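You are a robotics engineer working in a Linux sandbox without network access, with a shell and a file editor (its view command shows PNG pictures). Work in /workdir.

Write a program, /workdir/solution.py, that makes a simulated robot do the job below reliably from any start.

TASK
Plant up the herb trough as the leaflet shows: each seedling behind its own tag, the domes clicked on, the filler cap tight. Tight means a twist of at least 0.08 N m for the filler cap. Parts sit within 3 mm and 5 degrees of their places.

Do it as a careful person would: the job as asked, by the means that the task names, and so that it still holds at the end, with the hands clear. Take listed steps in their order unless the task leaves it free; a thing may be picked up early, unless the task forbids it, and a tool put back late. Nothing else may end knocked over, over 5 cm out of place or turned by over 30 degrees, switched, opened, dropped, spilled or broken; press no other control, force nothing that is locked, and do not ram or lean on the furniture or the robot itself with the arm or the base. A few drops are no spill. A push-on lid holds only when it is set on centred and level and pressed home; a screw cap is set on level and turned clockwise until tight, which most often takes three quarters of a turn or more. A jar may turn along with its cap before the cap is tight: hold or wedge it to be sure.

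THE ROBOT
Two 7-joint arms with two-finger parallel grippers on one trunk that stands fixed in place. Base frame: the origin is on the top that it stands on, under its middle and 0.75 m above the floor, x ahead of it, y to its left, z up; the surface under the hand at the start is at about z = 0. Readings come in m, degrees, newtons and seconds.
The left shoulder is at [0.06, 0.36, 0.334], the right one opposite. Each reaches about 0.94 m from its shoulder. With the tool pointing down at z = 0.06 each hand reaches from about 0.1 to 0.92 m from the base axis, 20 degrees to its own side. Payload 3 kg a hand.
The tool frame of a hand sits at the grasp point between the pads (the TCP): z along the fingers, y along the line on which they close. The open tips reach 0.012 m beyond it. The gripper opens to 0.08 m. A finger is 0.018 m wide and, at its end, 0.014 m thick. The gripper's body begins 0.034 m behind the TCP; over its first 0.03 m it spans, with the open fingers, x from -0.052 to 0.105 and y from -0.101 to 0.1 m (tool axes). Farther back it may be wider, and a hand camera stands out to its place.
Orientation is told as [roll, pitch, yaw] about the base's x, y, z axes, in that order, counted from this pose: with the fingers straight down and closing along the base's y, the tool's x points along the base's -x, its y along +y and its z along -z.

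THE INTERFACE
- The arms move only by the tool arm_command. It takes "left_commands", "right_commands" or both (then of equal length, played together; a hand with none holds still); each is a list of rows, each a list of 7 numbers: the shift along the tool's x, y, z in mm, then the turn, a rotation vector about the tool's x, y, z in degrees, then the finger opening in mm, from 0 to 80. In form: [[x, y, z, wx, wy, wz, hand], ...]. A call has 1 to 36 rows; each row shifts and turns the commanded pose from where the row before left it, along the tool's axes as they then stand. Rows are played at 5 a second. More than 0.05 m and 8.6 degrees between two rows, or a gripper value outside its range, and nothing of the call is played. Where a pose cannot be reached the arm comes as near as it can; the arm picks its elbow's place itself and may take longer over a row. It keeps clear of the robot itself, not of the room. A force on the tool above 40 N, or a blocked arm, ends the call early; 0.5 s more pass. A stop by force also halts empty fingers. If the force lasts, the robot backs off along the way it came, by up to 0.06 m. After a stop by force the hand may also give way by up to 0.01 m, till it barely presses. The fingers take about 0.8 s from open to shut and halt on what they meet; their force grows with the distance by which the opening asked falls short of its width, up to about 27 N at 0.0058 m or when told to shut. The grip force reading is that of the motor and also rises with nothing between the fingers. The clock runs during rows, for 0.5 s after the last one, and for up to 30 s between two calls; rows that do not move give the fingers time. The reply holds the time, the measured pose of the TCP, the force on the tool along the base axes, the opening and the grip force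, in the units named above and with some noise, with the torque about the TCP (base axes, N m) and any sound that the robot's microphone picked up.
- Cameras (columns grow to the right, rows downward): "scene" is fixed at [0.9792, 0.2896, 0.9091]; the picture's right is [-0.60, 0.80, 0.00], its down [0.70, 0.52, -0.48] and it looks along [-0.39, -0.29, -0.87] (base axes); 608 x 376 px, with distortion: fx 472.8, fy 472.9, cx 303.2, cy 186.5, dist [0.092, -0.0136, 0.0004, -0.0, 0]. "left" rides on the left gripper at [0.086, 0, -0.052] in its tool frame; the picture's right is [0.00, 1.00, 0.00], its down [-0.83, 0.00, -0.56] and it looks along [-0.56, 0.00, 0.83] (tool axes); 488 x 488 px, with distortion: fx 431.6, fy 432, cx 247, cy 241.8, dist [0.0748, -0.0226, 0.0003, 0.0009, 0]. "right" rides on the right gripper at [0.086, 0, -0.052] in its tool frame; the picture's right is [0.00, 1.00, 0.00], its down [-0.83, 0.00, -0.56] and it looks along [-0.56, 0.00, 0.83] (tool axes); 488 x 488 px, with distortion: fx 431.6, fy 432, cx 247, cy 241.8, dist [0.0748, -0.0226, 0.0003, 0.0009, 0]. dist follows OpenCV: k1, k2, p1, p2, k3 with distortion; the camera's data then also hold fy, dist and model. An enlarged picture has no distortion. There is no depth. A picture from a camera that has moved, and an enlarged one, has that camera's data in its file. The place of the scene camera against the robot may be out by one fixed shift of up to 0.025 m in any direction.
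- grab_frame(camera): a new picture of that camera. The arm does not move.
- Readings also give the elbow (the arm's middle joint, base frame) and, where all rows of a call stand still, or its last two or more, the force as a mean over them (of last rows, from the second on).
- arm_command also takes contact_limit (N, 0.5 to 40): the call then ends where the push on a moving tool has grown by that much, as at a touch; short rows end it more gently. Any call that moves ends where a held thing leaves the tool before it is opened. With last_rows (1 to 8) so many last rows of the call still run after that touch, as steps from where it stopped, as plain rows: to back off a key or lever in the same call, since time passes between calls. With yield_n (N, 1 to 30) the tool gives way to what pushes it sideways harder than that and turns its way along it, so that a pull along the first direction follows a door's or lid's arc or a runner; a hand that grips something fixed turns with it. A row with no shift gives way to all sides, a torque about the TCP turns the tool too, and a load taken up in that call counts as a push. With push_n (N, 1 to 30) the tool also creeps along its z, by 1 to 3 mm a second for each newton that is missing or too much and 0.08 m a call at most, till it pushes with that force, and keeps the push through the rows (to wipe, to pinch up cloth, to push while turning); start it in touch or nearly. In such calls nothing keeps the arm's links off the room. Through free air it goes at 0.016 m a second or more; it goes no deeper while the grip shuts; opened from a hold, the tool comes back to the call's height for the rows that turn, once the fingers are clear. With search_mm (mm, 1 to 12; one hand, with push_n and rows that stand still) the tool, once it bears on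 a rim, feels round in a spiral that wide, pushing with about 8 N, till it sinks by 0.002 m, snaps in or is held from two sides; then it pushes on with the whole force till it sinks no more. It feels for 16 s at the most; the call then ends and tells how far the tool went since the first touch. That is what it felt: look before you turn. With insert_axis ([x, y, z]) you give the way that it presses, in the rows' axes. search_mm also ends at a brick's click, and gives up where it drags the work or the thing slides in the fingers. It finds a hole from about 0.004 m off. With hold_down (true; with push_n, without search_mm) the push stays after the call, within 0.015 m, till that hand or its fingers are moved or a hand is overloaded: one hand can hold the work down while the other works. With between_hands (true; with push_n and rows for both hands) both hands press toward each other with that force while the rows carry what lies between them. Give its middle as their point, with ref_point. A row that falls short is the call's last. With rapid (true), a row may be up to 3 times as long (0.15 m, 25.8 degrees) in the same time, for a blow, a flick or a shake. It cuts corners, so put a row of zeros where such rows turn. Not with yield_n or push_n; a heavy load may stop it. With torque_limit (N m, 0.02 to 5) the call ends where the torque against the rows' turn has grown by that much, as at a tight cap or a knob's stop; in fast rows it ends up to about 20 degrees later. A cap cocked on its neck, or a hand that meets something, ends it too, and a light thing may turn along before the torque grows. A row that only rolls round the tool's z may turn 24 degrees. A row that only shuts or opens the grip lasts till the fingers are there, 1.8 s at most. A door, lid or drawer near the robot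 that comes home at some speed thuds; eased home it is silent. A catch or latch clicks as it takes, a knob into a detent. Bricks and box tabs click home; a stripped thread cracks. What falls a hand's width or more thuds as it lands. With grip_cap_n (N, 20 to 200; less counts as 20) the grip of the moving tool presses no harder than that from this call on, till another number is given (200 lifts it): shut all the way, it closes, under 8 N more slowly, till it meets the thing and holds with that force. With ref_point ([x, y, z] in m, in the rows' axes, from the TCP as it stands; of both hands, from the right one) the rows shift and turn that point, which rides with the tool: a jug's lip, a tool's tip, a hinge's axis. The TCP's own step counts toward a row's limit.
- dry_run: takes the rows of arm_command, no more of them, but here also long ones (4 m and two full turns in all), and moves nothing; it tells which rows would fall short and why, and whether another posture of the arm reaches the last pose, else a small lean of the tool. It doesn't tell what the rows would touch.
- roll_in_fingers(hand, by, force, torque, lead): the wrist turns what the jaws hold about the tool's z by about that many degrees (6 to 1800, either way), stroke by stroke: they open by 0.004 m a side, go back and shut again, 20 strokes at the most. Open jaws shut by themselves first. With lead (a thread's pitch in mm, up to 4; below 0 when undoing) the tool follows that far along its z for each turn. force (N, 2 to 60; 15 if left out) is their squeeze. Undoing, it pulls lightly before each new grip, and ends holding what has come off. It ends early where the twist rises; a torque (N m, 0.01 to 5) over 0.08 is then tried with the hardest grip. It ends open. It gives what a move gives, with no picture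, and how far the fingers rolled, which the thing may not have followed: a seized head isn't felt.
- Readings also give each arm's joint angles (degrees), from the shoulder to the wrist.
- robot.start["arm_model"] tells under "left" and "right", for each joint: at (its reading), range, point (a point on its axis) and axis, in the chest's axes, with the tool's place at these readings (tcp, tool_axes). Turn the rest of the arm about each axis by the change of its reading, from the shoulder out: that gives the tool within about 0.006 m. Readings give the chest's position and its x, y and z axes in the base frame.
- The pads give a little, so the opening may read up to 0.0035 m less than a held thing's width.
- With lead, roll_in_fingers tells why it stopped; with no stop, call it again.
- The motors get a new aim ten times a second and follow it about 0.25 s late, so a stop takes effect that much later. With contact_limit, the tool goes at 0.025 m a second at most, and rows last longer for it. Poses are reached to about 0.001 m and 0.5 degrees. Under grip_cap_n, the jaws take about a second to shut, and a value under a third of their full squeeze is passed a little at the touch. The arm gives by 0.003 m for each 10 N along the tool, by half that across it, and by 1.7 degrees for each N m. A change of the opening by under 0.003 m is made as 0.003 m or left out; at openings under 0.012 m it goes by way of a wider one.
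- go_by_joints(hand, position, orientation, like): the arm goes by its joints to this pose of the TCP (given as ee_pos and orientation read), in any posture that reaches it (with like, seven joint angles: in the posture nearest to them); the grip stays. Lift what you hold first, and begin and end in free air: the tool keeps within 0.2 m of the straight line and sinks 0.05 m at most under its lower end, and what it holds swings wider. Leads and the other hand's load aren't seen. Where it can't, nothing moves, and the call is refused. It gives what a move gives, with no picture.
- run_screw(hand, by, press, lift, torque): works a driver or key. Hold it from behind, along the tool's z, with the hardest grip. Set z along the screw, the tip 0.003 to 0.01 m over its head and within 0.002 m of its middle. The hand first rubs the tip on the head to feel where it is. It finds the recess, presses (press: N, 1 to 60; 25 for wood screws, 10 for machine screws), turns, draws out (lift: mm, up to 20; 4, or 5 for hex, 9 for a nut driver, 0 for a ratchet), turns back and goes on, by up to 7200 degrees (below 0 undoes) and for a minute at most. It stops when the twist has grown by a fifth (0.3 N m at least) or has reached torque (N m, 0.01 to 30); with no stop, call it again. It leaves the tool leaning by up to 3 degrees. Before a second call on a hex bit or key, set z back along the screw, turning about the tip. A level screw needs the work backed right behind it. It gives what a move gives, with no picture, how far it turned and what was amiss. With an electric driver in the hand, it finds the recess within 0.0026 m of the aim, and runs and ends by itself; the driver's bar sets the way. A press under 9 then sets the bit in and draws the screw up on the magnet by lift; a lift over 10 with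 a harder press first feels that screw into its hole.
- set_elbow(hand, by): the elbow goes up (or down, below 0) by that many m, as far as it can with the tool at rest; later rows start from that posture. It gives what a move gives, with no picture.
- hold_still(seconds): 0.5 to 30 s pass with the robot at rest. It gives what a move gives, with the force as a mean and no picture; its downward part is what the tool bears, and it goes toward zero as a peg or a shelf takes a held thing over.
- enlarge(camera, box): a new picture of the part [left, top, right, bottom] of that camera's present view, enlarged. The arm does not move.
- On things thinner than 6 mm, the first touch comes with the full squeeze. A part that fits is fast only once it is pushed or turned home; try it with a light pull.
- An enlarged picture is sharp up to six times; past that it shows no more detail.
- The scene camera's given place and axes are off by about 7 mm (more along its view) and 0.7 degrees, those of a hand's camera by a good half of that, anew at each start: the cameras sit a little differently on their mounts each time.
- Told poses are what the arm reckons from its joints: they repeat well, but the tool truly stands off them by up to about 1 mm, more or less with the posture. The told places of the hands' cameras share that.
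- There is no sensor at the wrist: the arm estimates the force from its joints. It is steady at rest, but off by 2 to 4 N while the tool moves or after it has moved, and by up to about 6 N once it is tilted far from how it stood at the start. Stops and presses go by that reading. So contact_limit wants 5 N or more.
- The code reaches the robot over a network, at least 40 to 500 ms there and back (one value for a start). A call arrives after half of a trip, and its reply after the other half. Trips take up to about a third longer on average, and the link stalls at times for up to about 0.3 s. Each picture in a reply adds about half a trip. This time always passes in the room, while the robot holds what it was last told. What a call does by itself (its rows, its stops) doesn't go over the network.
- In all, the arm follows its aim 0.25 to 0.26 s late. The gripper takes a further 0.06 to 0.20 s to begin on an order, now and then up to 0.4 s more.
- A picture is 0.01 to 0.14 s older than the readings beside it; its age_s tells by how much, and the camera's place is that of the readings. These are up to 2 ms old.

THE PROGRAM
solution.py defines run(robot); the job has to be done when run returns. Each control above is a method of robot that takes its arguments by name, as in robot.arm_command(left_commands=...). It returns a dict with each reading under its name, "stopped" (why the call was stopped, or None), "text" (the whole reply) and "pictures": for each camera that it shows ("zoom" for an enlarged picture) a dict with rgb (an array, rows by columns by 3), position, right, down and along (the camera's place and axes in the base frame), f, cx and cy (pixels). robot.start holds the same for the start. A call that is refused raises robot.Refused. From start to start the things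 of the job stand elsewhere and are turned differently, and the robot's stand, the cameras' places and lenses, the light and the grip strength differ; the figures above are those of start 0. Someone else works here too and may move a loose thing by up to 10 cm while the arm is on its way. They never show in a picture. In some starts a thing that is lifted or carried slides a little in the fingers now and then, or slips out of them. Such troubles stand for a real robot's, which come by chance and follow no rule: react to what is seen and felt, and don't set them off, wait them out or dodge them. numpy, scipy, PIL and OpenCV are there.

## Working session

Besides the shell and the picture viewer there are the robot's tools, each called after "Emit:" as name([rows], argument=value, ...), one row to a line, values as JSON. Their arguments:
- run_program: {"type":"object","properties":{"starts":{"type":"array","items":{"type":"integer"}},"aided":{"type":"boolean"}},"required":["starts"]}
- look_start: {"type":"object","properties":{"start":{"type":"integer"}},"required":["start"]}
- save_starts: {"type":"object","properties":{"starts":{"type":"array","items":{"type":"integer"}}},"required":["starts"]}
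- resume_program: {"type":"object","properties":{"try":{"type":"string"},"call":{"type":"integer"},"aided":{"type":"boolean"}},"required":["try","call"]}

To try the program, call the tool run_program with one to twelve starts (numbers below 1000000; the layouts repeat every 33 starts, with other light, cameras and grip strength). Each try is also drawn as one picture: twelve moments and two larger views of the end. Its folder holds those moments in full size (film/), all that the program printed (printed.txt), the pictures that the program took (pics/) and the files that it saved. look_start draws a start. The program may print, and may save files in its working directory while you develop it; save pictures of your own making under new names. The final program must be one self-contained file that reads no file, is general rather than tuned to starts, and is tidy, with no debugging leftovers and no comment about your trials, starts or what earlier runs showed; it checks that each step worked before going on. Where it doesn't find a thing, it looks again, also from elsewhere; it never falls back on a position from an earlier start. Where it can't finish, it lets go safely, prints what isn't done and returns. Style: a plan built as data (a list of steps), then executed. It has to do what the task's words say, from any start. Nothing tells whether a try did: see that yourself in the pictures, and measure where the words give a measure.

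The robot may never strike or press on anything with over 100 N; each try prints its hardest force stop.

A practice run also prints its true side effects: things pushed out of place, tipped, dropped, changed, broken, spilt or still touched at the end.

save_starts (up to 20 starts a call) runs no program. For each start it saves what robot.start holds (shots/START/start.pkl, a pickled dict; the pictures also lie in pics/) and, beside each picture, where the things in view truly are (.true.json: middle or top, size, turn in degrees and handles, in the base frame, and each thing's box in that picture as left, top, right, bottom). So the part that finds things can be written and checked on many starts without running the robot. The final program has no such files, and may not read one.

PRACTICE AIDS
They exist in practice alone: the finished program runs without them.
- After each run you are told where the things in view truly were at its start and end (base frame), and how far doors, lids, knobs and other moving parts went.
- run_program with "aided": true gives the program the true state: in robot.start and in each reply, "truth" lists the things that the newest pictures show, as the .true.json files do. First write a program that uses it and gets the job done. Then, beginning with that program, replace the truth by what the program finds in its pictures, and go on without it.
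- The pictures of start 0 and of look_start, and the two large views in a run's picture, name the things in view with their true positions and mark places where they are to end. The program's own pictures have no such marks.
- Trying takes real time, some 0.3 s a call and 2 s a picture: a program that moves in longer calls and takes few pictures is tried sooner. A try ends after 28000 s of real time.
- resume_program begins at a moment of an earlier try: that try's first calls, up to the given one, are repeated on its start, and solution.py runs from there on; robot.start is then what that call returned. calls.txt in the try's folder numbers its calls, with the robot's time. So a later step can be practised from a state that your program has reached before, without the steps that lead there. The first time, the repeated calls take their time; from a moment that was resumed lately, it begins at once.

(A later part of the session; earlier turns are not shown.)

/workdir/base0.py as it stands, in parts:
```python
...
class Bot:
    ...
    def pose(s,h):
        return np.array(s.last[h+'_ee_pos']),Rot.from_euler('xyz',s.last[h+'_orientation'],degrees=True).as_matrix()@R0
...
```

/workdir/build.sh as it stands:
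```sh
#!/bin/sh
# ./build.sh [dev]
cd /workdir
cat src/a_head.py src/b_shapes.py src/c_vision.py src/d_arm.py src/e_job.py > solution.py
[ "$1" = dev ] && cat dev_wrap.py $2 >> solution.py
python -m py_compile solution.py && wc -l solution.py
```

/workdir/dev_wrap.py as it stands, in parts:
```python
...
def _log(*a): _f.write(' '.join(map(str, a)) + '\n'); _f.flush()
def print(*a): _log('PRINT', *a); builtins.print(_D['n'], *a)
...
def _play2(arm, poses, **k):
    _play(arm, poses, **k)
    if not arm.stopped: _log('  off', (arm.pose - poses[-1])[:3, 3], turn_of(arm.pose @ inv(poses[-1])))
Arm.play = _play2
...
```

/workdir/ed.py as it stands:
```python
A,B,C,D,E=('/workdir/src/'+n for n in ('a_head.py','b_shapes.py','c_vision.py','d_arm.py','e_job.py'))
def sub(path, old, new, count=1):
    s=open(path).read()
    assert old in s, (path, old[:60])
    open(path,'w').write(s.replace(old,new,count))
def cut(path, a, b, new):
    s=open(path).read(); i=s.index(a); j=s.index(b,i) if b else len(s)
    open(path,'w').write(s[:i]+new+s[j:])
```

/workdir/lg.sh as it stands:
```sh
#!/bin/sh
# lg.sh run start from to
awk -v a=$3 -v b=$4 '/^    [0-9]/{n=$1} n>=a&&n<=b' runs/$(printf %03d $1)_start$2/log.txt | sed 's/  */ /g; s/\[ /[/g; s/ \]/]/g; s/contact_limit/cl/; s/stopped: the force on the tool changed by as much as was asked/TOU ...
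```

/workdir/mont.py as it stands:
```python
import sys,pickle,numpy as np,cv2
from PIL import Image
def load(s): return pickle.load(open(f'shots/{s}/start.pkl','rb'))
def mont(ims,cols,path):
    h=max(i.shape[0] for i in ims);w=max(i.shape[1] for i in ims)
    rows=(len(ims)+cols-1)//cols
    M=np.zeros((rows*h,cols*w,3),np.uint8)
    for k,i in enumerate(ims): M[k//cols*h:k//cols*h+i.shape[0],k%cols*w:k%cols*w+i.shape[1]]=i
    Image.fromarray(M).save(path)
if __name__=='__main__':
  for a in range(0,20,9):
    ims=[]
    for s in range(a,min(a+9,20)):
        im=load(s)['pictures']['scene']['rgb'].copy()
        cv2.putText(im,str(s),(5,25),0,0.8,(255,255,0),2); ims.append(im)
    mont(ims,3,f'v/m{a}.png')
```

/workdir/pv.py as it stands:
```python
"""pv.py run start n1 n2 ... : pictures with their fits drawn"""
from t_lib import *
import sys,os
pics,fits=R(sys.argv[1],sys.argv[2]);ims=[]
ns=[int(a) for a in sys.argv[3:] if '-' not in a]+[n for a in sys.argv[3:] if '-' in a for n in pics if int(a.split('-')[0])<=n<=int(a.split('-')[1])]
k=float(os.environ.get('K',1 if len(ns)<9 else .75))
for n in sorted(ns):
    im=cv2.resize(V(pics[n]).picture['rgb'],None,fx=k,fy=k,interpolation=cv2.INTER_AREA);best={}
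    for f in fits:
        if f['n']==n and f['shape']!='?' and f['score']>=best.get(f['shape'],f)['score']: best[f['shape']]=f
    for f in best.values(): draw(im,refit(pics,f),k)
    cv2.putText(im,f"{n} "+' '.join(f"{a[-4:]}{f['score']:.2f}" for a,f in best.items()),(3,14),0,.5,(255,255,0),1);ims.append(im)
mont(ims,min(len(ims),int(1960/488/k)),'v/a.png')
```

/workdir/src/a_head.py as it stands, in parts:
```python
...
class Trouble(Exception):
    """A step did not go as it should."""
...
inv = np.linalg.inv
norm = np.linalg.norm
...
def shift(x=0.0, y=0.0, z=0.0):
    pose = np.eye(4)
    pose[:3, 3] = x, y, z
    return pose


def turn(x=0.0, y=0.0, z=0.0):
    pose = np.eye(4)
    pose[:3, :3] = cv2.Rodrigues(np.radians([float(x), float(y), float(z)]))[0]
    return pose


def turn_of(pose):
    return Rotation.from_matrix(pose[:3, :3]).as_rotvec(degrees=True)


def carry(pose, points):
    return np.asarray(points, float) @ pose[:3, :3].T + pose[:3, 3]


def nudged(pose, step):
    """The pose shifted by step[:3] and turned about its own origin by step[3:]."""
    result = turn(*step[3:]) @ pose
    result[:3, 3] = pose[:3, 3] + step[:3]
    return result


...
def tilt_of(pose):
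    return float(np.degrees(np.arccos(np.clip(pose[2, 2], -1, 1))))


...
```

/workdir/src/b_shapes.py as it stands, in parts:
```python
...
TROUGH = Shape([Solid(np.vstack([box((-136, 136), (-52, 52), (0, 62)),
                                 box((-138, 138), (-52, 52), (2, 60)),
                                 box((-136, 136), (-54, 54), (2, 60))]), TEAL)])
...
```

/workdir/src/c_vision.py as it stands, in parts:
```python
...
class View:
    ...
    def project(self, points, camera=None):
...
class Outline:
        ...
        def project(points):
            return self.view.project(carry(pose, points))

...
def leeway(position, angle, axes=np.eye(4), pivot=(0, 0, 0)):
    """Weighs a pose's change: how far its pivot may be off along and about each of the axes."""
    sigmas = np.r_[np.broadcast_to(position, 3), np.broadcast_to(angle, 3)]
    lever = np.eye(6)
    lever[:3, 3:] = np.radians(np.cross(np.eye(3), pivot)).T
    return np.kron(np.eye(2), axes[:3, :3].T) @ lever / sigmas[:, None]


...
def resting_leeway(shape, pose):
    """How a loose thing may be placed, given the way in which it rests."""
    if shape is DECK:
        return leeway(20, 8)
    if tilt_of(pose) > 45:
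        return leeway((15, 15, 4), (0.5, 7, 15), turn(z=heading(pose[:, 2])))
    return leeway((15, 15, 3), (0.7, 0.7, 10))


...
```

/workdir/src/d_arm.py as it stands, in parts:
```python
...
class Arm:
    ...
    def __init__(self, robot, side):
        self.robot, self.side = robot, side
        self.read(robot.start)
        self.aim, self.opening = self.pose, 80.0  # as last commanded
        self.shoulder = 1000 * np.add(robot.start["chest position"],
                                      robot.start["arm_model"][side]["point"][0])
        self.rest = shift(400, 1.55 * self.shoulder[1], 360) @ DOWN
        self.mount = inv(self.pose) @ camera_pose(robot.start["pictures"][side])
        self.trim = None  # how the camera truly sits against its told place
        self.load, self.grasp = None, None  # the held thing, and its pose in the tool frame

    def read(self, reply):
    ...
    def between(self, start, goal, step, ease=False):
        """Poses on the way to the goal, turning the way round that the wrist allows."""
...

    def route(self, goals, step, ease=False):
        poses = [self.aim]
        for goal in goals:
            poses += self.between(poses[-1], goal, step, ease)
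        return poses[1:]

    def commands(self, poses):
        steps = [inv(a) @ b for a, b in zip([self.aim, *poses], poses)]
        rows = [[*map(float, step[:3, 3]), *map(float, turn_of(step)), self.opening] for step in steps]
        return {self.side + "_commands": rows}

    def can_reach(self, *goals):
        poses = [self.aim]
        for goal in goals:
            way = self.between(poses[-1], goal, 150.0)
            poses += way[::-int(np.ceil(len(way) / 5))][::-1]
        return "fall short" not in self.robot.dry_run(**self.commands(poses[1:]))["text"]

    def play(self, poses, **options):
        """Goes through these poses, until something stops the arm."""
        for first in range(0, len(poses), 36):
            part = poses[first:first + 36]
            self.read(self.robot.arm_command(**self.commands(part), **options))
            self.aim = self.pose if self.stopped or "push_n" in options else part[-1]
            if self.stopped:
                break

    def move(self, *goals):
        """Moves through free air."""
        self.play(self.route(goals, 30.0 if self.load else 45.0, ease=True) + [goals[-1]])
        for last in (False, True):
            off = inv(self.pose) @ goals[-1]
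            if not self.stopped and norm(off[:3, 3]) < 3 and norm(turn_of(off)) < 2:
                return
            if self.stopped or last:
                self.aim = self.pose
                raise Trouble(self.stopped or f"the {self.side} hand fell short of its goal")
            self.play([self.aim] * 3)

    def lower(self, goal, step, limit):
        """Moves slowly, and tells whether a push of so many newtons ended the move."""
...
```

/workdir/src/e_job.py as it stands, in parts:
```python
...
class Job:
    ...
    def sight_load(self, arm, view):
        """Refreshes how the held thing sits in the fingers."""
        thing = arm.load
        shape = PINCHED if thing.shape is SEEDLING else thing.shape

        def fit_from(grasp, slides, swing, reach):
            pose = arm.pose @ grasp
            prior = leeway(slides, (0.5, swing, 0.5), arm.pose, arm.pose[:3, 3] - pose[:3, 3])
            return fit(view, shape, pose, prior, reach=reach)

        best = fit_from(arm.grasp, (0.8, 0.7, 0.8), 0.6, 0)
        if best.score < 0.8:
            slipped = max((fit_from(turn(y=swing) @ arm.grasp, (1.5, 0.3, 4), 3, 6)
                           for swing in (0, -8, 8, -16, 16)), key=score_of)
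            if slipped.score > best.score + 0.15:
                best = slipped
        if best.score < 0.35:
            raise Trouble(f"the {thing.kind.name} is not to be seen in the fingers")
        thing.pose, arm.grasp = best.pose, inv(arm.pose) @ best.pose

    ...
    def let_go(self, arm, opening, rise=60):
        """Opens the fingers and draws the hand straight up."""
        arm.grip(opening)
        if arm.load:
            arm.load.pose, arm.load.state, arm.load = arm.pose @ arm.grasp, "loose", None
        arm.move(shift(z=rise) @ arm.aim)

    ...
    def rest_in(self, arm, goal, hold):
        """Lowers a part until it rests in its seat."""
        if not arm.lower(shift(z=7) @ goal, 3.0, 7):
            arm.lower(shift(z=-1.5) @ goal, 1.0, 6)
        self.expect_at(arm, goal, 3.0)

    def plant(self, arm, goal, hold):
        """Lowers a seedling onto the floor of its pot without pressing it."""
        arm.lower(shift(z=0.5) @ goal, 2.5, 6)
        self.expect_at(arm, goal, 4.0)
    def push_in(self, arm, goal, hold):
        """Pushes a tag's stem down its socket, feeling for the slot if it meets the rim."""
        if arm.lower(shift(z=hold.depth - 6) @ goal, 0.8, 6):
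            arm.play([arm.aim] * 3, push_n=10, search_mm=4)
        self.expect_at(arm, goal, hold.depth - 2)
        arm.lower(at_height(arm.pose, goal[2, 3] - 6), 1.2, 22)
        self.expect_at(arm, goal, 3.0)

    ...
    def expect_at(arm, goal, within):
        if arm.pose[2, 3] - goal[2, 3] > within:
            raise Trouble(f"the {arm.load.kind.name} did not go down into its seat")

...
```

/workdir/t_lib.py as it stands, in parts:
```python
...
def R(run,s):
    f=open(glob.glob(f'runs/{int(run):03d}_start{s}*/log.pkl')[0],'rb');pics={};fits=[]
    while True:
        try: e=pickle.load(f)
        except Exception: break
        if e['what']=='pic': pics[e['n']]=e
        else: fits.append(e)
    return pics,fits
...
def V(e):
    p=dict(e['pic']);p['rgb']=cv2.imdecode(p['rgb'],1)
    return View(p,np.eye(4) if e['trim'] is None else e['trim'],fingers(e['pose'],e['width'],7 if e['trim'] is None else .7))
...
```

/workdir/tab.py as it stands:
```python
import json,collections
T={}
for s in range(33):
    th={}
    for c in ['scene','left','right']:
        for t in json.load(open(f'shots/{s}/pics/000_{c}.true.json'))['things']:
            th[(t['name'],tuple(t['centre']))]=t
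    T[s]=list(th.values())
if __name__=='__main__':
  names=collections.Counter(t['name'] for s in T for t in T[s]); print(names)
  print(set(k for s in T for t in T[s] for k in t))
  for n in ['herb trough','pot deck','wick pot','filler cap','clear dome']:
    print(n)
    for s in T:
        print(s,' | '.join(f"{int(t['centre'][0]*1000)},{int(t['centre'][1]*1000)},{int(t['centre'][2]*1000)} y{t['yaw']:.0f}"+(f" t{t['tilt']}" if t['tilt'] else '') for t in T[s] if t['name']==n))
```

```bash
cd /workdir && grep -E "trough|trims|PRINT" runs/016_start3/log.txt runs/016_start5/log.txt -h | sed 's/  */ /g' | cut -c1-200 | grep -v cap; cat > solution.py <<'EOF'
import numpy as np
def run(robot):
    p0=np.array(robot.start['right_ee_pos'])*1000
    def go(rows,k=0):
        r=robot.arm_command(right_commands=[list(x)+[80] for x in rows]);return round(float((np.array(r['right_ee_pos'])*1000-p0)[k]),1) if k<3 else r['right_orientation'][k-3]
    print('y .3 each call',[go([[0,.3,0,0,0,0]],1) for _ in range(12)])
    print('y -.3 each call',[go([[0,-.3,0,0,0,0]],1) for _ in range(12)])
    print('y .7 each call',[go([[0,.7,0,0,0,0]],1) for _ in range(8)])
    print('y -.7 each call',[go([[0,-.7,0,0,0,0]],1) for _ in range(8)])
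    print('y 1.3 each call',[go([[0,1.3,0,0,0,0]],1) for _ in range(8)])
    print('y -10x.13 each call',[go([[0,-.13,0,0,0,0]]*10,1) for _ in range(8)])
    print('y +5.3-5',[go([[0,5.3,0,0,0,0],[0,-5,0,0,0,0]],1) for _ in range(8)])
    print('y .3 with z',[go([[0,.3,5*(-1)**i,0,0,0]],1) for i in range(8)])
    print('x .3 each call',[go([[.3,0,0,0,0,0]],0) for _ in range(10)])
    print('x -.3 each call',[go([[-.3,0,0,0,0,0]],0) for _ in range(10)])
    print('yaw .15',[go([[0,0,0,0,0,.15]],5) for _ in range(10)])
EOF
```

```text
 scene trough [458.6 -49. 0. ] y84.1 l[-0.3 0.8]
 trims [None, (array([ 3.2, -1.1, 1.5]), [0.06, -0.14, -0.49])]
 fit 43 trough 0.90 1.00 n150 [454.2 -46.7 0.4] y84.5 l[0.3 2.6] d [-0.9 1.6 -4. ] ERR [-0.4 0.2 0.3] ty84 tt0
 fit 43 trough 0.81 1.00 n151 [452.6 -50.4 1.4] y84.5 l[0.5 4. ] d [ -2.3 -2.2 -11.9] ERR [-1.2 -3.7 1.3] ty84 tt0
 fit 43 trough 0.80 1.00 n150 [453.1 -49.4 0.4] y84.5 l[0.5 3.6] d [-2.1 -1. 5.1] ERR [-1. -2.6 0.3] ty84 tt0
 fit 43 trough 0.93 1.00 n150 [455.2 -46.9 0.1] y84.5 l[0.2 1.5] d [ 1. -0.2 -0.3] ERR [0. 0. 0.] ty84 tt0
 fit 43 trough 0.81 1.00 n150 [452.8 -50.4 1.1] y84.5 l[0.4 3.8] d [ 0.2 -0. -0.3] ERR [-1.2 -3.6 1. ] ty84 tt0
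 fit 43 trough 0.82 1.00 n150 [453.1 -50.3 0.9] y84.5 l[0.4 3.5] d [ 0. -1. 0.5] ERR [-1. -3.5 0.8] ty84 tt0
PRINT deck: the deck did not go down into its seat
 fit 71 trough 0.97 0.89 n133 [455.8 -46.8 -0.1] y84.6 l[ 0.1 -0.2] d [ 0.6 0. -0.1] ERR [ 0.7 0.1 -0.1] ty84 tt0
 fit 71 trough 0.97 0.89 n133 [455.9 -46.8 -0.1] y84.6 l[ 0.1 -0.2] d [ 0.7 0. -9.1] ERR [ 0.7 0.1 -0.1] ty84 tt0
 fit 71 trough 0.97 0.89 n133 [455.8 -46.8 -0.2] y84.6 l[ 0.1 -0.1] d [0.5 0.1 8.8] ERR [ 0.7 0.1 -0.2] ty84 tt0
 fit 71 trough 0.97 0.89 n133 [455.9 -46.8 -0.1] y84.6 l[ 0.1 -0.3] d [ 0.1 -0. 0. ] ERR [ 0.7 0.1 -0.1] ty84 tt0
 fit 71 trough 0.97 0.89 n133 [455.9 -46.8 -0.1] y84.6 l[ 0.1 -0.3] d [ 0.1 -0. -0.1] ERR [ 0.8 0.1 -0.1] ty84 tt0
 fit 71 trough 0.97 0.89 n133 [455.9 -46.8 -0.1] y84.6 l[ 0.1 -0.3] d [0.1 0. 0.1] ERR [ 0.7 0.1 -0.1] ty84 tt0
PRINT deck: the deck did not go down into its seat
 fit 96 trough 0.98 0.89 n133 [455.8 -46.9 0. ] y84.6 l[ 0.1 -0.4] d [-0.3 0. -0.5] ERR [0.6 0.1 0. ] ty84 tt0
 fit 96 trough 0.98 0.89 n133 [455.9 -46.9 0.1] y84.6 l[ 0.1 -0.5] d [-0.2 -0.1 -9.4] ERR [0.6 0.1 0.1] ty84 tt0
 fit 96 trough 0.98 0.89 n133 [455.8 -46.9 -0. ] y84.6 l[ 0.1 -0.4] d [-0.4 0.1 8.5] ERR [ 0.6 0.1 -0. ] ty84 tt0
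 fit 96 trough 0.98 0.89 n133 [455.9 -46.9 0.1] y84.6 l[ 0.1 -0.5] d [ 0. -0. 0.] ERR [0.6 0.1 0.1] ty84 tt0
 fit 96 trough 0.98 0.89 n133 [455.9 -46.9 0.1] y84.6 l[ 0. -0.5] d [ 0. -0. -0.1] ERR [0.6 0.1 0.1] ty84 tt0
 fit 96 trough 0.98 0.89 n133 [455.9 -46.9 0. ] y84.6 l[ 0.1 -0.4] d [0.1 0. 0.1] ERR [0.6 0.1 0. ] ty84 tt0
 trims [(array([-1.2, -0.8, -7.4]), [-0.36, 0.3, 0.13]), (array([ 3.2, -1.1, 1.5]), [0.06, -0.14, -0.49])]
 scene trough [ 547.2 -102.6 -9.4] y72.4 l[0. 0.2]
 trims [None, (array([ 0.8, 3.6, -9.3]), [-0.11, 0.07, -0.27])]
 fit 25 trough 0.96 0.99 n143 [550.5 -98.7 0.1] y72.7 l[0.1 0.2] d [ 3.4 3.9 -0.2] ERR [-0.4 0.3 0.1] ty73 tt0
 fit 25 trough 0.96 0.99 n143 [550.5 -98.7 0.2] y72.7 l[0.1 0.2] d [ 3.3 3.9 -9.1] ERR [-0.4 0.3 0.2] ty73 tt0
 fit 25 trough 0.96 0.99 n143 [550.5 -98.7 0.1] y72.7 l[0.1 0.2] d [3.4 4. 8.8] ERR [-0.4 0.3 0.1] ty73 tt0
 fit 25 trough 0.96 0.99 n143 [550.5 -98.7 0.1] y72.7 l[0.1 0.2] d [ 0. -0. -0.] ERR [-0.3 0.3 0.1] ty73 tt0
 fit 25 trough 0.96 0.99 n143 [550.5 -98.7 0.1] y72.7 l[0.1 0.2] d [ 0. 0. -0.1] ERR [-0.3 0.3 0.1] ty73 tt0
 fit 25 trough 0.96 0.99 n143 [550.5 -98.7 0.1] y72.7 l[0.1 0.2] d [ 0. -0. 0.1] ERR [-0.3 0.3 0.1] ty73 tt0
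PRINT deck: the deck did not go down into its seat
 fit 54 trough 0.97 0.74 n107 [551. -98.8 0.3] y72.7 l[-0. -0.2] d [ 0.3 0.3 -0.1] ERR [-0.1 0.2 0.3] ty73 tt0
 fit 54 trough 0.97 0.74 n107 [551.1 -98.9 0.5] y72.7 l[-0. -0.3] d [ 0.2 0.2 -8.9] ERR [-0.1 0.1 0.5] ty73 tt0
 fit 54 trough 0.98 0.74 n107 [551. -98.7 0.1] y72.7 l[-0. -0.2] d [0.3 0.4 8.8] ERR [-0.1 0.3 0.1] ty73 tt0
 fit 54 trough 0.98 0.74 n107 [550.9 -98.8 0.3] y72.7 l[-0. -0.2] d [-0.1 0. -0. ] ERR [-0.1 0.2 0.3] ty73 tt0
 fit 54 trough 0.97 0.74 n107 [551. -98.8 0.3] y72.7 l[-0. -0.2] d [-0. 0.1 -0.2] ERR [-0.1 0.2 0.3] ty73 tt0
 fit 54 trough 0.98 0.74 n107 [550.9 -98.8 0.2] y72.7 l[-0. -0.1] d [-0.1 -0.1 0.2] ERR [-0.2 0.2 0.2] ty73 tt0
 trims [(array([-3.4, 4.2, -5.5]), [0.02, -0.15, -0.12]), (array([ 0.8, 3.6, -9.3]), [-0.11, 0.07, -0.27])]
```

Emit:
run_program(starts=[3], aided=true)

```text
start 3: the program ran to its end; ended at 110 s after 102 calls; force stops 0; side effects: none; picture: runs/017_start3/film.png
truly, at the start (base frame, m): herb trough middle [0.456, -0.047, 0.031], turned 84.0 degrees; pot deck middle [0.484, -0.424, 0.025], turned -177.0 degrees; wick pot middle [0.574, -0.235, 0.032], turned 152.0 degrees; basil seedling middle [0.523, 0.258, 0.036], turned 82.0 degrees; basil tag middle [0.615, 0.331, 0.025], turned 82.0 degrees; wick pot middle [0.478, -0.318, 0.032], turned 93.0 degrees; chive seedling middle [0.536, 0.343, 0.038], turned 82.0 degrees; chive tag middle [0.59, 0.163, 0.025], turned 82.0 degrees; wick pot middle [0.384, -0.311, 0.032], turned -94.0 degrees; red kale seedling middle [0.511, 0.174, 0.035], turned 82.0 degrees; red kale tag middle [0.602, 0.247, 0.025], turned 82.0 degrees; filler cap middle [0.459, -0.249, 0.013], turned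 128.0 degrees; clear dome middle [0.417, 0.188, 0.047], turned 82.0 degrees; clear dome middle [0.429, 0.272, 0.047], turned 82.0 degrees; clear dome middle [0.442, 0.356, 0.047], turned 82.0 degrees; parts tray middle [0.513, 0.26, 0.012], turned 82.0 degrees
truly, at the end (base frame, m): herb trough middle [0.456, -0.047, 0.031], turned 84.0 degrees; pot deck middle [0.484, -0.424, 0.025], turned -177.0 degrees; wick pot middle [0.574, -0.235, 0.032], turned 152.0 degrees; basil seedling middle [0.523, 0.258, 0.036], turned 82.0 degrees; basil tag middle [0.615, 0.331, 0.025], turned 82.0 degrees; wick pot middle [0.478, -0.318, 0.032], turned 93.0 degrees; chive seedling middle [0.536, 0.343, 0.038], turned 82.0 degrees; chive tag middle [0.59, 0.163, 0.025], turned 82.0 degrees; wick pot middle [0.384, -0.311, 0.032], turned -94.0 degrees; red kale seedling middle [0.511, 0.174, 0.035], turned 82.0 degrees; red kale tag middle [0.602, 0.247, 0.025], turned 82.0 degrees; filler cap middle [0.459, -0.249, 0.013], turned 128.0 degrees; clear dome middle [0.417, 0.188, 0.047], turned 82.0 degrees; clear dome middle [0.429, 0.272, 0.047], turned 82.0 degrees; clear dome middle [0.442, 0.356, 0.047], turned 82.0 degrees; parts tray middle [0.513, 0.26, 0.012], turned 82.0 degrees
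y .3 each call [-0.1, 1.1, 1.1, 1.1, 1.1, 2.0, 2.0, 2.0, 2.9, 2.8, 2.8, 3.8]
y -.3 each call [3.7, 2.8, 2.9, 2.9, 1.5, 1.5, 1.6, 1.5, 0.6, 0.6, 0.6, -0.4]
y .7 each call [0.6, 1.8, 1.8, 2.8, 3.7, 3.7, 4.4, 5.6]
y -.7 each call [4.3, 4.4, 3.5, 2.4, 2.4, 1.2, 0.5, 0.6]
y 1.3 each call [1.6, 2.2, 3.8, 5.1, 6.3, 7.6, 8.8, 9.9]
y -10x.13 each call [9.8, 8.6, 7.6, 6.7, 5.9, 4.7, 3.6, 2.7]
y +5.3-5 [2.6, 3.3, 3.6, 3.9, 4.2, 3.8, 4.8, 5.1]
y .3 with z [5.1, 5.2, 5.7, 6.3, 6.2, 5.9, 7.0, 7.0]
x .3 each call [-0.1, -1.2, -1.1, -1.1, -1.1, -2.2, -2.1, -2.1, -3.2, -3.1]
x -.3 each call [-3.1, -3.1, -2.1, -2.2, -2.2, -1.4, -1.5, -0.3, -0.4, -0.4]
yaw .15 [-0.1, -0.1, -0.6, -0.6, -0.6, -1.1, -1.1, -1.1, -1.6, -1.6]
```

```bash
cd /workdir && ./lg.sh 16 3 85 89 150 | grep -v '^>' | tail -8; ./lg.sh 16 5 43 47 150 | grep -v '^>' | tail -8; ./lg.sh 16 5 99 101 250 | grep -v '^>' | tail -8; python pv.py 16 5 25 54 44 76 78 
```

```text
 86 r 3 [450.4 -31.6 85.4] [-0.1 0. 174.1] F [0.9 0.2 -0.1] w4.7 g34.4 
 off [0.5 -0.4 0.3] [0.2 0.1 -0.2]
 held 87 ERR [0.2 -0.2 1.] ty84 tt0
 fit 87 deck 1.00 0.24 n198 [456.2 -47.2 71.] y84.5 l[0.2 0.1] d [0. 0. 0.] ERR [0.2 -0.2 1.] ty84 tt0
 88 r 2 {'cl': 7} [450.4 -31.6 81.8] [-0.1 0. 174.1] F [0.4 0.4 -0.7] w4.7 g34.0 
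 off [0.5 -0.4 0.7] [0.2 0.1 -0.2]
 89 r 9 {'cl': 6} [451. -31.7 80.8] [-0.1 0.4 174.] F [1.4 -1.1 -0.7] w4.7 g33.7 stopped in row 5 (right hand): the force on the tool changed by as mu
PRINT deck: the deck did not go down into its seat
 held 44 ERR [0.1 0.1 0.8] ty73 tt0
 fit 44 deck 0.99 0.31 n230 [550.1 -99.9 69.8] y72.8 l[-0. -0.] d [0. 0. -0.] ERR [0.1 0.1 0.8] ty73 tt0
 45 r 2 [548.2 -83.4 82.6] [0. -0.3 162.6] F [0. -0.2 -0.9] w4.6 g34.6 
 off [-0.4 -1.1 -1.2] [0.1 -0. 0.1]
 46 r 2 {'cl': 7} [548.2 -83.3 79.3] [0.2 -0.3 162.7] F [0. 0.1 -0.3] w4.6 g34.5 
 off [-0.4 -1. -0.5] [-0.1 0. 0.2]
 47 r 9 {'cl': 6} [548. -83.5 76.2] [0.5 -0.3 162.6] F [-0.3 0.2 0.9] w4.6 g34.6 stopped in row 6 (right hand): the force on the tool changed by as mu
PRINT deck: the deck did not go down into its seat
 99 r 25 [399.1 -558. 360.7] [0. 0.1 -0.2] F [0.3 0.9 -0.5] w44.4 g0.1 
 off [-0.9 0. 0.7] [0. 0.1 -0.2]
 100 l 28 [507.7 -112.1 202.6] [-0.2 0.1 16.8] F [-1.5 0.5 0.] w80.1 g0.0 
 off [-3.2 -0.1 2.] [-0.2 0. -0.2]
 101 l 3 [507.6 -112.1 202.6] [-0.2 0.1 16.8] F [-1.5 0.5 -0.1] w80.1 g0.1 
 off [-3.3 -0.1 2.] [-0.2 0. -0.2]
PRINT filler cap: the left hand fell short of its goalTraceback (most recent call last):
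  File "/workdir/pv.py", line 8, in <module>
    im=cv2.resize(V(pics[n]).picture['rgb'],None,fx=k,fy=k,interpolation=cv2.INTER_AREA);best={}
                    ~~~~^^^
KeyError: 76
```

```bash
cd /workdir && cat > t10.py <<'EOF'
from t_lib import *
pics,fits=R(16,5);v=V(pics[25]);f=[f for f in fits if f['n']==25][-1];P=f['pose']
k=5
xs=np.arange(-150*k,150*k)/k;ys=np.arange(-65*k,65*k)/k
X,Y=np.meshgrid(xs,ys);uv=v.project(carry(P,np.c_[X.ravel(),Y.ravel(),np.full(X.size,62)])).reshape(*X.shape,2)
im=cv2.remap(v.picture['rgb'],uv.astype(np.float32),None,cv2.INTER_CUBIC)
for x in(-132,132):
  for y in (-48,48): cv2.circle(im,((x+150)*k,(y+65)*k),2,(255,0,0),-1)
for x in(-138,138):
  for y in (-54,54): cv2.circle(im,((x+150)*k,(y+65)*k),2,(255,255,0),-1)
mont([im],1,'v/a.png')
EOF
python t10.py
```

```text
(no output)
```

View /workdir/v/a.png

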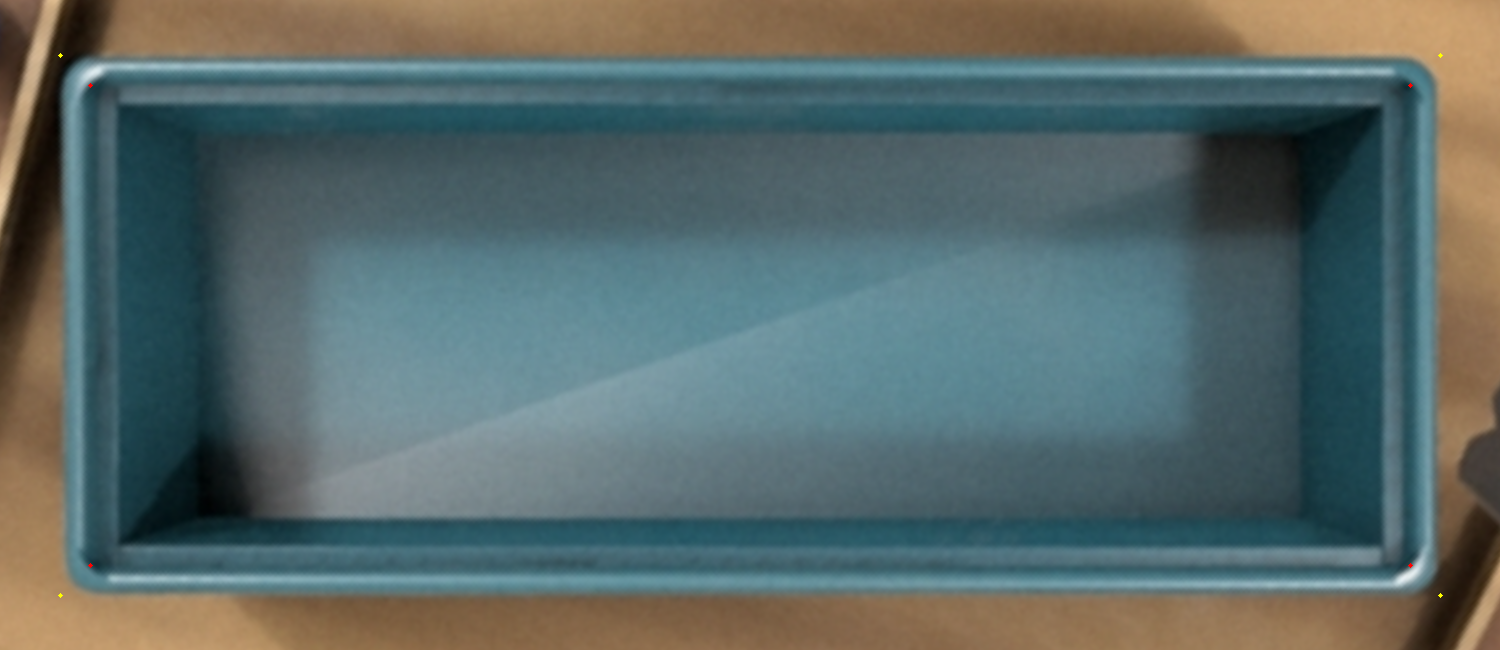

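```bash
cd /workdir && python - <<'EOF'
from ed import *
sub(D,'        self.aim, self.opening = self.pose, 80.0  # as last commanded\n','        self.opening = 80.0\n')
cut(D,'    def route(self',None,'''    def route(self, goals, step, ease=False):
        """Poses through the goals; the last lies whole mm and half degrees away, as the arm moves."""
        last = goals[-1]
        whole = np.r_[(last - self.pose)[:3, 3].round(), (2 * turn_of(last @ inv(self.pose))).round() / 2]
        poses = [self.pose]
        for goal in [*goals[:-1], nudged(self.pose, whole)]:
            poses += self.between(poses[-1], goal, step, ease)
        return poses[1:]

    def commands(self, start, poses):
        steps = [inv(a) @ b for a, b in zip([start, *poses], poses)]
        rows = [[*map(float, step[:3, 3]), *map(float, turn_of(step)), self.opening] for step in steps]
        return {self.side + "_commands": rows}

    def can_reach(self, *goals):
        poses = [self.pose]
        for goal in goals:
            poses += self.between(poses[-1], goal, 40.0)[::-3][::-1]
        return "fall short" not in self.robot.dry_run(**self.commands(self.pose, poses[1:]))["text"]

    def play(self, poses, **options):
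        """Goes through these poses, until something stops the arm."""
        poses = [self.pose, *poses]
        for first in range(0, len(poses) - 1, 36):
            commands = self.commands(poses[first], poses[first + 1:first + 37])
            self.read(self.robot.arm_command(**commands, **options))
            if self.stopped:
                break

    def move(self, *goals):
        """Moves through free air."""
        for _ in range(2):
            route = self.route(goals, 30.0 if self.load else 45.0, ease=True)
            self.play(route + route[-1:])
            goals, off = goals[-1:], inv(self.pose) @ goals[-1]
            if self.stopped or norm(off[:3, 3]) > 20 or norm(turn_of(off)) > 6:
                raise Trouble(self.stopped or f"the {self.side} hand fell short of its goal")
            if norm(off[:3, 3]) < 5 and norm(turn_of(off)) < 2:
                break

    def lower(self, goal, step, limit):
        """Moves slowly, and tells whether a push of so many newtons ended the move."""
        self.play(self.route([goal], step), contact_limit=limit)
        return bool(self.stopped)

    def jiggle(self, reach, swing, force):
        """Presses lightly while circling and twisting a little, so that a part finds its way in."""
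        shares = np.linspace(0, 1, 36)
        sizes = np.minimum(1.3 * shares, 5 * (1 - shares))
        self.play([self.pose @ shift(size * reach * np.cos(angle), size * reach * np.sin(angle))
                   @ turn(z=size * swing * np.sin(0.6 * angle))
                   for size, angle in zip(sizes, 7 * np.pi * shares)], push_n=force)

    def grip(self, opening):
        self.opening = float(opening)
        self.play([self.pose] * 3)
        if self.stopped:
            self.play([self.pose] * 3)
''')
s=open(E).read().replace('arm.aim)','arm.pose)').replace('arm.aim]','arm.pose]');open(E,'w').write(s)
sub(E,'''            arm.lower(shift(z=-1.5) @ goal, 1.0, 6)
        self.expect_at(arm, goal, 3.0)
''','''            arm.lower(shift(z=-1.5) @ goal, 1.0, 6)
        for reach in (2.5, 4.0):
            if arm.pose[2, 3] - goal[2, 3] > 2.2:
                arm.jiggle(reach, reach / 3, 6)
        self.expect_at(arm, goal, 3.0)
''')
sub(C,'''    if tilt_of(pose) > 45:
        return leeway((15, 15, 4)''','''    if shape is TROUGH:
        return leeway((15, 15, 3), (0.1, 0.1, 10))
    if tilt_of(pose) > 45:
        return leeway((15, 15, 4)''')
sub('dev_wrap.py',"    if not arm.stopped: _log('  off'","    if 0: _log('  off'")
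EOF
grep -n "arm.aim" src/*; ./build.sh dev
```

```text
1425 solution.py
```

Emit:
run_program(starts=[3,5,1,6], aided=true)

```text
start 3: the program ran to its end; ended at 489 s after 216 calls; force stops 0; side effects: none; picture: runs/018_start3/film.png
truly, at the start (base frame, m): herb trough middle [0.456, -0.047, 0.031], turned 84.0 degrees; pot deck middle [0.484, -0.424, 0.025], turned -177.0 degrees; wick pot middle [0.574, -0.235, 0.032], turned 152.0 degrees; basil seedling middle [0.523, 0.258, 0.036], turned 82.0 degrees; basil tag middle [0.615, 0.331, 0.025], turned 82.0 degrees; wick pot middle [0.478, -0.318, 0.032], turned 93.0 degrees; chive seedling middle [0.536, 0.343, 0.038], turned 82.0 degrees; chive tag middle [0.59, 0.163, 0.025], turned 82.0 degrees; wick pot middle [0.384, -0.311, 0.032], turned -94.0 degrees; red kale seedling middle [0.511, 0.174, 0.035], turned 82.0 degrees; red kale tag middle [0.602, 0.247, 0.025], turned 82.0 degrees; filler cap middle [0.459, -0.249, 0.013], turned 128.0 degrees; clear dome middle [0.417, 0.188, 0.047], turned 82.0 degrees; clear dome middle [0.429, 0.272, 0.047], turned 82.0 degrees; clear dome middle [0.442, 0.356, 0.047], turned 82.0 degrees; parts tray middle [0.513, 0.26, 0.012], turned 82.0 degrees
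truly, at the end (base frame, m): herb trough middle [0.456, -0.047, 0.031], turned 84.0 degrees; pot deck middle [0.455, -0.048, 0.067], turned 84.0 degrees; wick pot middle [0.438, -0.136, 0.048], turned 128.0 degrees; basil seedling middle [0.439, -0.136, 0.079], turned 37.0 degrees; basil tag middle [0.615, 0.331, 0.025], turned 82.0 degrees; wick pot middle [0.445, -0.068, 0.048], turned 131.0 degrees; chive seedling middle [0.536, 0.343, 0.038], turned 82.0 degrees; chive tag middle [0.59, 0.163, 0.025], turned 82.0 degrees; wick pot middle [0.453, 0.002, 0.048], turned -10.0 degrees; red kale seedling middle [0.511, 0.174, 0.035], turned 82.0 degrees; red kale tag middle [0.602, 0.247, 0.025], turned 82.0 degrees; filler cap middle [0.458, 0.06, 0.069], turned -35.0 degrees; clear dome middle [0.417, 0.188, 0.047], turned 82.0 degrees; clear dome middle [0.429, 0.272, 0.047], turned 82.0 degrees; clear dome middle [0.442, 0.356, 0.047], turned 82.0 degrees; folded shorts middle [0.519, 0.672, 0.024], turned 89.0 degrees
122 pot: the pot is not where it was
178 basil seedling: the basil seedling does not sit in its place
186 basil seedling: the basil seedling is not where it was
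193 basil seedling: the basil seedling is not where it was
200 basil seedling: the basil seedling is not where it was
207 basil seedling: the basil seedling is not where it was
214 basil seedling: the basil seedling is not where it was
216 Not done: basil seedling, chive seedling, red kale seedling, basil tag, chive tag, red kale tag, dome, dome, dome

start 5: the program ran to its end; ended at 545 s after 221 calls; force stops 0; side effects: none; picture: runs/018_start5/film.png
truly, at the start (base frame, m): herb trough middle [0.551, -0.099, 0.031], turned 73.0 degrees; pot deck middle [0.459, -0.488, 0.025], turned -15.0 degrees; wick pot middle [0.663, -0.43, 0.032], turned 74.0 degrees; basil seedling middle [0.562, 0.221, 0.036], turned 99.0 degrees; basil tag middle [0.628, 0.318, 0.025], turned 99.0 degrees; wick pot middle [0.556, -0.371, 0.032], turned 88.0 degrees; chive seedling middle [0.549, 0.305, 0.038], turned 99.0 degrees; chive tag middle [0.655, 0.15, 0.025], turned 99.0 degrees; wick pot middle [0.469, -0.347, 0.032], turned 127.0 degrees; red kale seedling middle [0.576, 0.137, 0.035], turned 99.0 degrees; red kale tag middle [0.641, 0.234, 0.025], turned 99.0 degrees; filler cap middle [0.559, -0.302, 0.013], turned 88.0 degrees; clear dome middle [0.482, 0.122, 0.047], turned 99.0 degrees; clear dome middle [0.469, 0.206, 0.047], turned 99.0 degrees; clear dome middle [0.474, 0.301, 0.034], turned -18.0 degrees; parts tray middle [0.552, 0.22, 0.012], turned 99.0 degrees
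truly, at the end (base frame, m): herb trough middle [0.55, -0.099, 0.031], turned 73.0 degrees; pot deck middle [0.549, -0.1, 0.067], turned 73.0 degrees; wick pot middle [0.557, -0.05, 0.048], turned 133.0 degrees; basil seedling middle [0.508, -0.194, 0.09], turned -62.0 degrees; basil tag middle [0.628, 0.318, 0.025], turned 99.0 degrees; wick pot middle [0.536, -0.117, 0.048], turned 89.0 degrees; chive seedling middle [0.549, 0.305, 0.038], turned 99.0 degrees; chive tag middle [0.655, 0.15, 0.025], turned 99.0 degrees; wick pot middle [0.515, -0.183, 0.048], turned 163.0 degrees; red kale seedling middle [0.576, 0.137, 0.035], turned 99.0 degrees; red kale tag middle [0.641, 0.234, 0.025], turned 99.0 degrees; filler cap middle [0.574, 0.006, 0.069], turned -90.0 degrees; clear dome middle [0.482, 0.122, 0.047], turned 99.0 degrees; clear dome middle [0.469, 0.206, 0.047], turned 99.0 degrees; clear dome middle [0.465, 0.274, 0.034], turned -107.0 degrees; orange walking shorts middle [0.27, 0.572, 0.028], its own corners (two of the hem, then the upper outer ends) [[0.233, 0.595, 0.001], [0.242, 0.501, 0.001], [0.228, 0.487, 0.044], [0.204, 0.614, 0.011]], the middle of its top edge [0.262, 0.489, 0.051], 22% lying open
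183 basil seedling: the basil seedling is not to be seen in the fingers
191 basil seedling: the basil seedling is not where it was
198 basil seedling: the basil seedling is not where it was
205 basil seedling: the basil seedling is not where it was
212 basil seedling: the basil seedling is not where it was
219 basil seedling: the basil seedling is not where it was
221 Not done: basil seedling, chive seedling, red kale seedling, basil tag, chive tag, red kale tag, dome, dome, dome

start 1: the program ran to its end; ended at 438 s after 205 calls; force stops 0; side effects: none; picture: runs/018_start1/film.png
truly, at the start (base frame, m): herb trough middle [0.511, -0.012, 0.031], turned 94.0 degrees; pot deck middle [0.495, -0.427, 0.025], turned 17.0 degrees; wick pot middle [0.666, -0.019, 0.027], turned -61.0 degrees; basil seedling middle [0.539, 0.303, 0.036], turned 81.0 degrees; basil tag middle [0.632, 0.374, 0.025], turned 81.0 degrees; wick pot middle [0.535, -0.285, 0.032], turned 95.0 degrees; chive seedling middle [0.546, 0.395, 0.038], turned -113.0 degrees; chive tag middle [0.605, 0.206, 0.025], turned 81.0 degrees; wick pot middle [0.449, -0.279, 0.032], turned 68.0 degrees; red kale seedling middle [0.526, 0.219, 0.035], turned 81.0 degrees; red kale tag middle [0.618, 0.29, 0.025], turned 81.0 degrees; filler cap middle [0.529, -0.217, 0.013], turned 95.0 degrees; clear dome middle [0.432, 0.234, 0.047], turned 81.0 degrees; clear dome middle [0.445, 0.318, 0.047], turned 81.0 degrees; clear dome middle [0.459, 0.402, 0.047], turned 81.0 degrees; parts tray middle [0.529, 0.304, 0.012], turned 81.0 degrees
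truly, at the end (base frame, m): herb trough middle [0.512, -0.013, 0.031], turned 94.0 degrees; pot deck middle [0.511, -0.014, 0.067], turned 94.0 degrees; wick pot middle [0.51, -0.104, 0.048], turned -29.0 degrees; basil seedling middle [0.51, -0.104, 0.079], turned 68.0 degrees; basil tag middle [0.632, 0.374, 0.025], turned 81.0 degrees; wick pot middle [0.5, 0.035, 0.048], turned 109.0 degrees; chive seedling middle [0.546, 0.395, 0.038], turned -113.0 degrees; chive tag middle [0.605, 0.206, 0.025], turned 81.0 degrees; wick pot middle [0.504, -0.034, 0.048], turned 138.0 degrees; red kale seedling middle [0.526, 0.219, 0.035], turned 81.0 degrees; red kale tag middle [0.618, 0.29, 0.025], turned 81.0 degrees; filler cap middle [0.495, 0.093, 0.069], turned -75.0 degrees; clear dome middle [0.432, 0.234, 0.047], turned 81.0 degrees; clear dome middle [0.445, 0.318, 0.047], turned 81.0 degrees; clear dome middle [0.459, 0.402, 0.047], turned 81.0 degrees; orange walking shorts middle [0.259, 0.672, 0.028], its own corners (two of the hem, then the upper outer ends) [[0.222, 0.696, 0.001], [0.229, 0.602, 0.001], [0.215, 0.589, 0.044], [0.194, 0.715, 0.011]], the middle of its top edge [0.249, 0.589, 0.051], 22% lying open
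167 basil seedling: the basil seedling does not sit in its place
175 basil seedling: the basil seedling is not where it was
182 basil seedling: the basil seedling is not where it was
189 basil seedling: the basil seedling is not where it was
196 basil seedling: the basil seedling is not where it was
203 basil seedling: the basil seedling is not where it was
205 Not done: basil seedling, chive seedling, red kale seedling, basil tag, chive tag, red kale tag, dome, dome, dome

start 6: the program ran to its end; ended at 507 s after 209 calls; force stops 0; side effects: none; picture: runs/018_start6/film.png
truly, at the start (base frame, m): herb trough middle [0.51, -0.076, 0.031], turned 84.0 degrees; pot deck middle [0.559, -0.531, 0.023], turned 174.0 degrees; wick pot middle [0.672, -0.204, 0.027], turned 4.0 degrees; basil seedling middle [0.597, 0.227, 0.036], turned 81.0 degrees; basil tag middle [0.689, 0.299, 0.025], turned 81.0 degrees; wick pot middle [0.519, -0.362, 0.032], turned 86.0 degrees; chive seedling middle [0.61, 0.311, 0.038], turned 81.0 degrees; chive tag middle [0.664, 0.131, 0.025], turned 81.0 degrees; wick pot middle [0.407, -0.324, 0.032], turned -120.0 degrees; red kale seedling middle [0.567, 0.133, 0.035], turned 48.0 degrees; red kale tag middle [0.676, 0.215, 0.025], turned 81.0 degrees; filler cap middle [0.523, -0.293, 0.013], turned 86.0 degrees; clear dome middle [0.491, 0.157, 0.047], turned 81.0 degrees; clear dome middle [0.503, 0.241, 0.047], turned 81.0 degrees; clear dome middle [0.516, 0.325, 0.047], turned 81.0 degrees; parts tray middle [0.587, 0.229, 0.012], turned 81.0 degrees
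truly, at the end (base frame, m): herb trough middle [0.511, -0.075, 0.031], turned 84.0 degrees; pot deck middle [0.51, -0.076, 0.067], turned 84.0 degrees; wick pot middle [0.492, -0.165, 0.048], turned 0.0 degrees; basil seedling middle [0.492, -0.165, 0.079], turned 25.0 degrees; basil tag middle [0.689, 0.299, 0.025], turned 81.0 degrees; wick pot middle [0.507, -0.026, 0.048], turned 120.0 degrees; chive seedling middle [0.61, 0.311, 0.038], turned 81.0 degrees; chive tag middle [0.664, 0.131, 0.025], turned 81.0 degrees; wick pot middle [0.5, -0.096, 0.048], turned -82.0 degrees; red kale seedling middle [0.567, 0.133, 0.035], turned 48.0 degrees; red kale tag middle [0.676, 0.215, 0.025], turned 81.0 degrees; filler cap middle [0.514, 0.032, 0.069], turned -76.0 degrees; clear dome middle [0.491, 0.157, 0.047], turned 81.0 degrees; clear dome middle [0.503, 0.241, 0.047], turned 81.0 degrees; clear dome middle [0.516, 0.325, 0.047], turned 81.0 degrees; orange walking shorts middle [0.336, 0.619, 0.028], its own corners (two of the hem, then the upper outer ends) [[0.302, 0.646, 0.001], [0.3, 0.552, 0.001], [0.285, 0.54, 0.044], [0.276, 0.668, 0.011]], the middle of its top edge [0.319, 0.538, 0.051], 22% lying open
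171 basil seedling: the basil seedling does not sit in its place
179 basil seedling: the basil seedling is not where it was
186 basil seedling: the basil seedling is not where it was
193 basil seedling: the basil seedling is not where it was
200 basil seedling: the basil seedling is not where it was
207 basil seedling: the basil seedling is not where it was
209 Not done: basil seedling, chive seedling, red kale seedling, basil tag, chive tag, red kale tag, dome, dome, dome
```

```bash
cd /workdir; grep -h "^STEP" runs/018_start3/log.txt; python pv.py 18 5 170-191; ./lg.sh 18 5 172 184 170 | grep -v '^>' | awk '!/^ fit/||!s[$2$3]++'
```

```text
STEP 0 deck call 12 t24 r59
STEP 1 filler cap call 46 t116 r144
STEP 2 pot call 70 t201 r257
STEP 3 pot call 92 t241 r304
STEP 4 pot call 114 t279 r361
STEP 5 basil seedling call 147 t340 r440
 172 r 3 [562.4 221.2 46.8] [0.6 0. -136.4] F [0.1 -0.1 -0.6] w29.7 g2.7 stopped in row 3 (right hand): the held thing left the tool; the commanded pose is now the measur
 173 r 3 [562.4 221.2 46.8] [0.6 0. -136.4] F [0. 0. -0.6] w29.7 g1.7 
 174 r 6 {'cl': 30} [562.1 221.4 69.3] [0. 0. -135.9] F [1.2 -0.4 -2.] w29.7 g1.8 
 175 r 3 [563.1 221.7 90.8] [0.1 0. -135.9] F [-0.3 -0.8 -1.4] w29.7 g2.0 
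 held 176 ERR [0.3 0.7 1.] ty100 tt1
 fit 176 ? 0.98 0.74 n48 [562.6 221.1 49.] y-135.9 l[0.1 0.2] d [-0.7 -0.5 -0.5] 
 177 r 36 [515.2 -183.5 140.3] [0.5 0.1 57.9] F [-1.2 0.1 -1.3] w29.7 g1.9 
 178 r 2 [515.7 -182.7 140.1] [0.5 0.1 57.9] F [-1.1 -0.3 -1.1] w29.7 g2.5 
 held 179 ERR [0.2 1.1 0.6] ty-67 tt0
 fit 179 ? 0.49 0.73 n47 [516.2 -181.6 97.9] y57.9 l[0.1 0.1] d [0.1 0.2 -0.1] 
 fit 179 deck 1.00 0.32 n97 [549.1 -99.2 60.4] y72.8 l[-0.3 -0.2] d [-0.2 0.1 1.2] ERR [0.1 0.8 0.4] ty73 tt0
 fit 179 pot 1.00 0.65 n131 [514.6 -182.9 22.1] y72.6 l[-0.3 -0.1] d [-0.3 -0.6 -0.1] ERR [-0.4 0.2 0.6] ty163 tt0
 180 r 2 [513.4 -183.2 122.2] [0. 0.2 57.9] F [-1.3 -0.5 -0.8] w29.7 g2.2 
 held 181 ERR [0.5 0.5 -0.1] ty-67 tt1
 fit 181 ? 0.30 0.73 n47 [513.9 -182.4 80.1] y57.9 l[-0.2 -0.4] d [0.2 0.2 -0.3] 
 fit 181 deck 1.00 0.30 n94 [548.9 -99.4 60.7] y72.8 l[-0.3 -0.2] d [-0.2 -0.2 0.3] ERR [-0.1 0.6 0.7] ty73 tt0
 fit 181 pot 1.00 0.31 n63 [514.6 -182.7 22.4] y72.6 l[-0.3 -0.1] d [0.2 0.5 -0.1] ERR [-0.5 0.4 0.9] ty163 tt0
 182 r 4 [517.8 -180. 119.1] [-0.4 -14.7 58.1] F [0.4 -0.4 -1.6] w29.7 g1.8 
 held 183 ERR [-4.1 -5.3 2.8] ty-66 tt15
 fit 183 ? 0.34 0.89 n63 [512.9 -184.2 79.3] y58.0 l[-0.5 0.7] d [-2. -0.4 -1.] 
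PRINT basil seedling: the basil seedling is not to be seen in the fingers
 184 r 3 [517.8 -179.9 119.1] [-0.4 -14.6 58.1] F [0.5 -0.3 -1.4] w40.7 g0.0 
```

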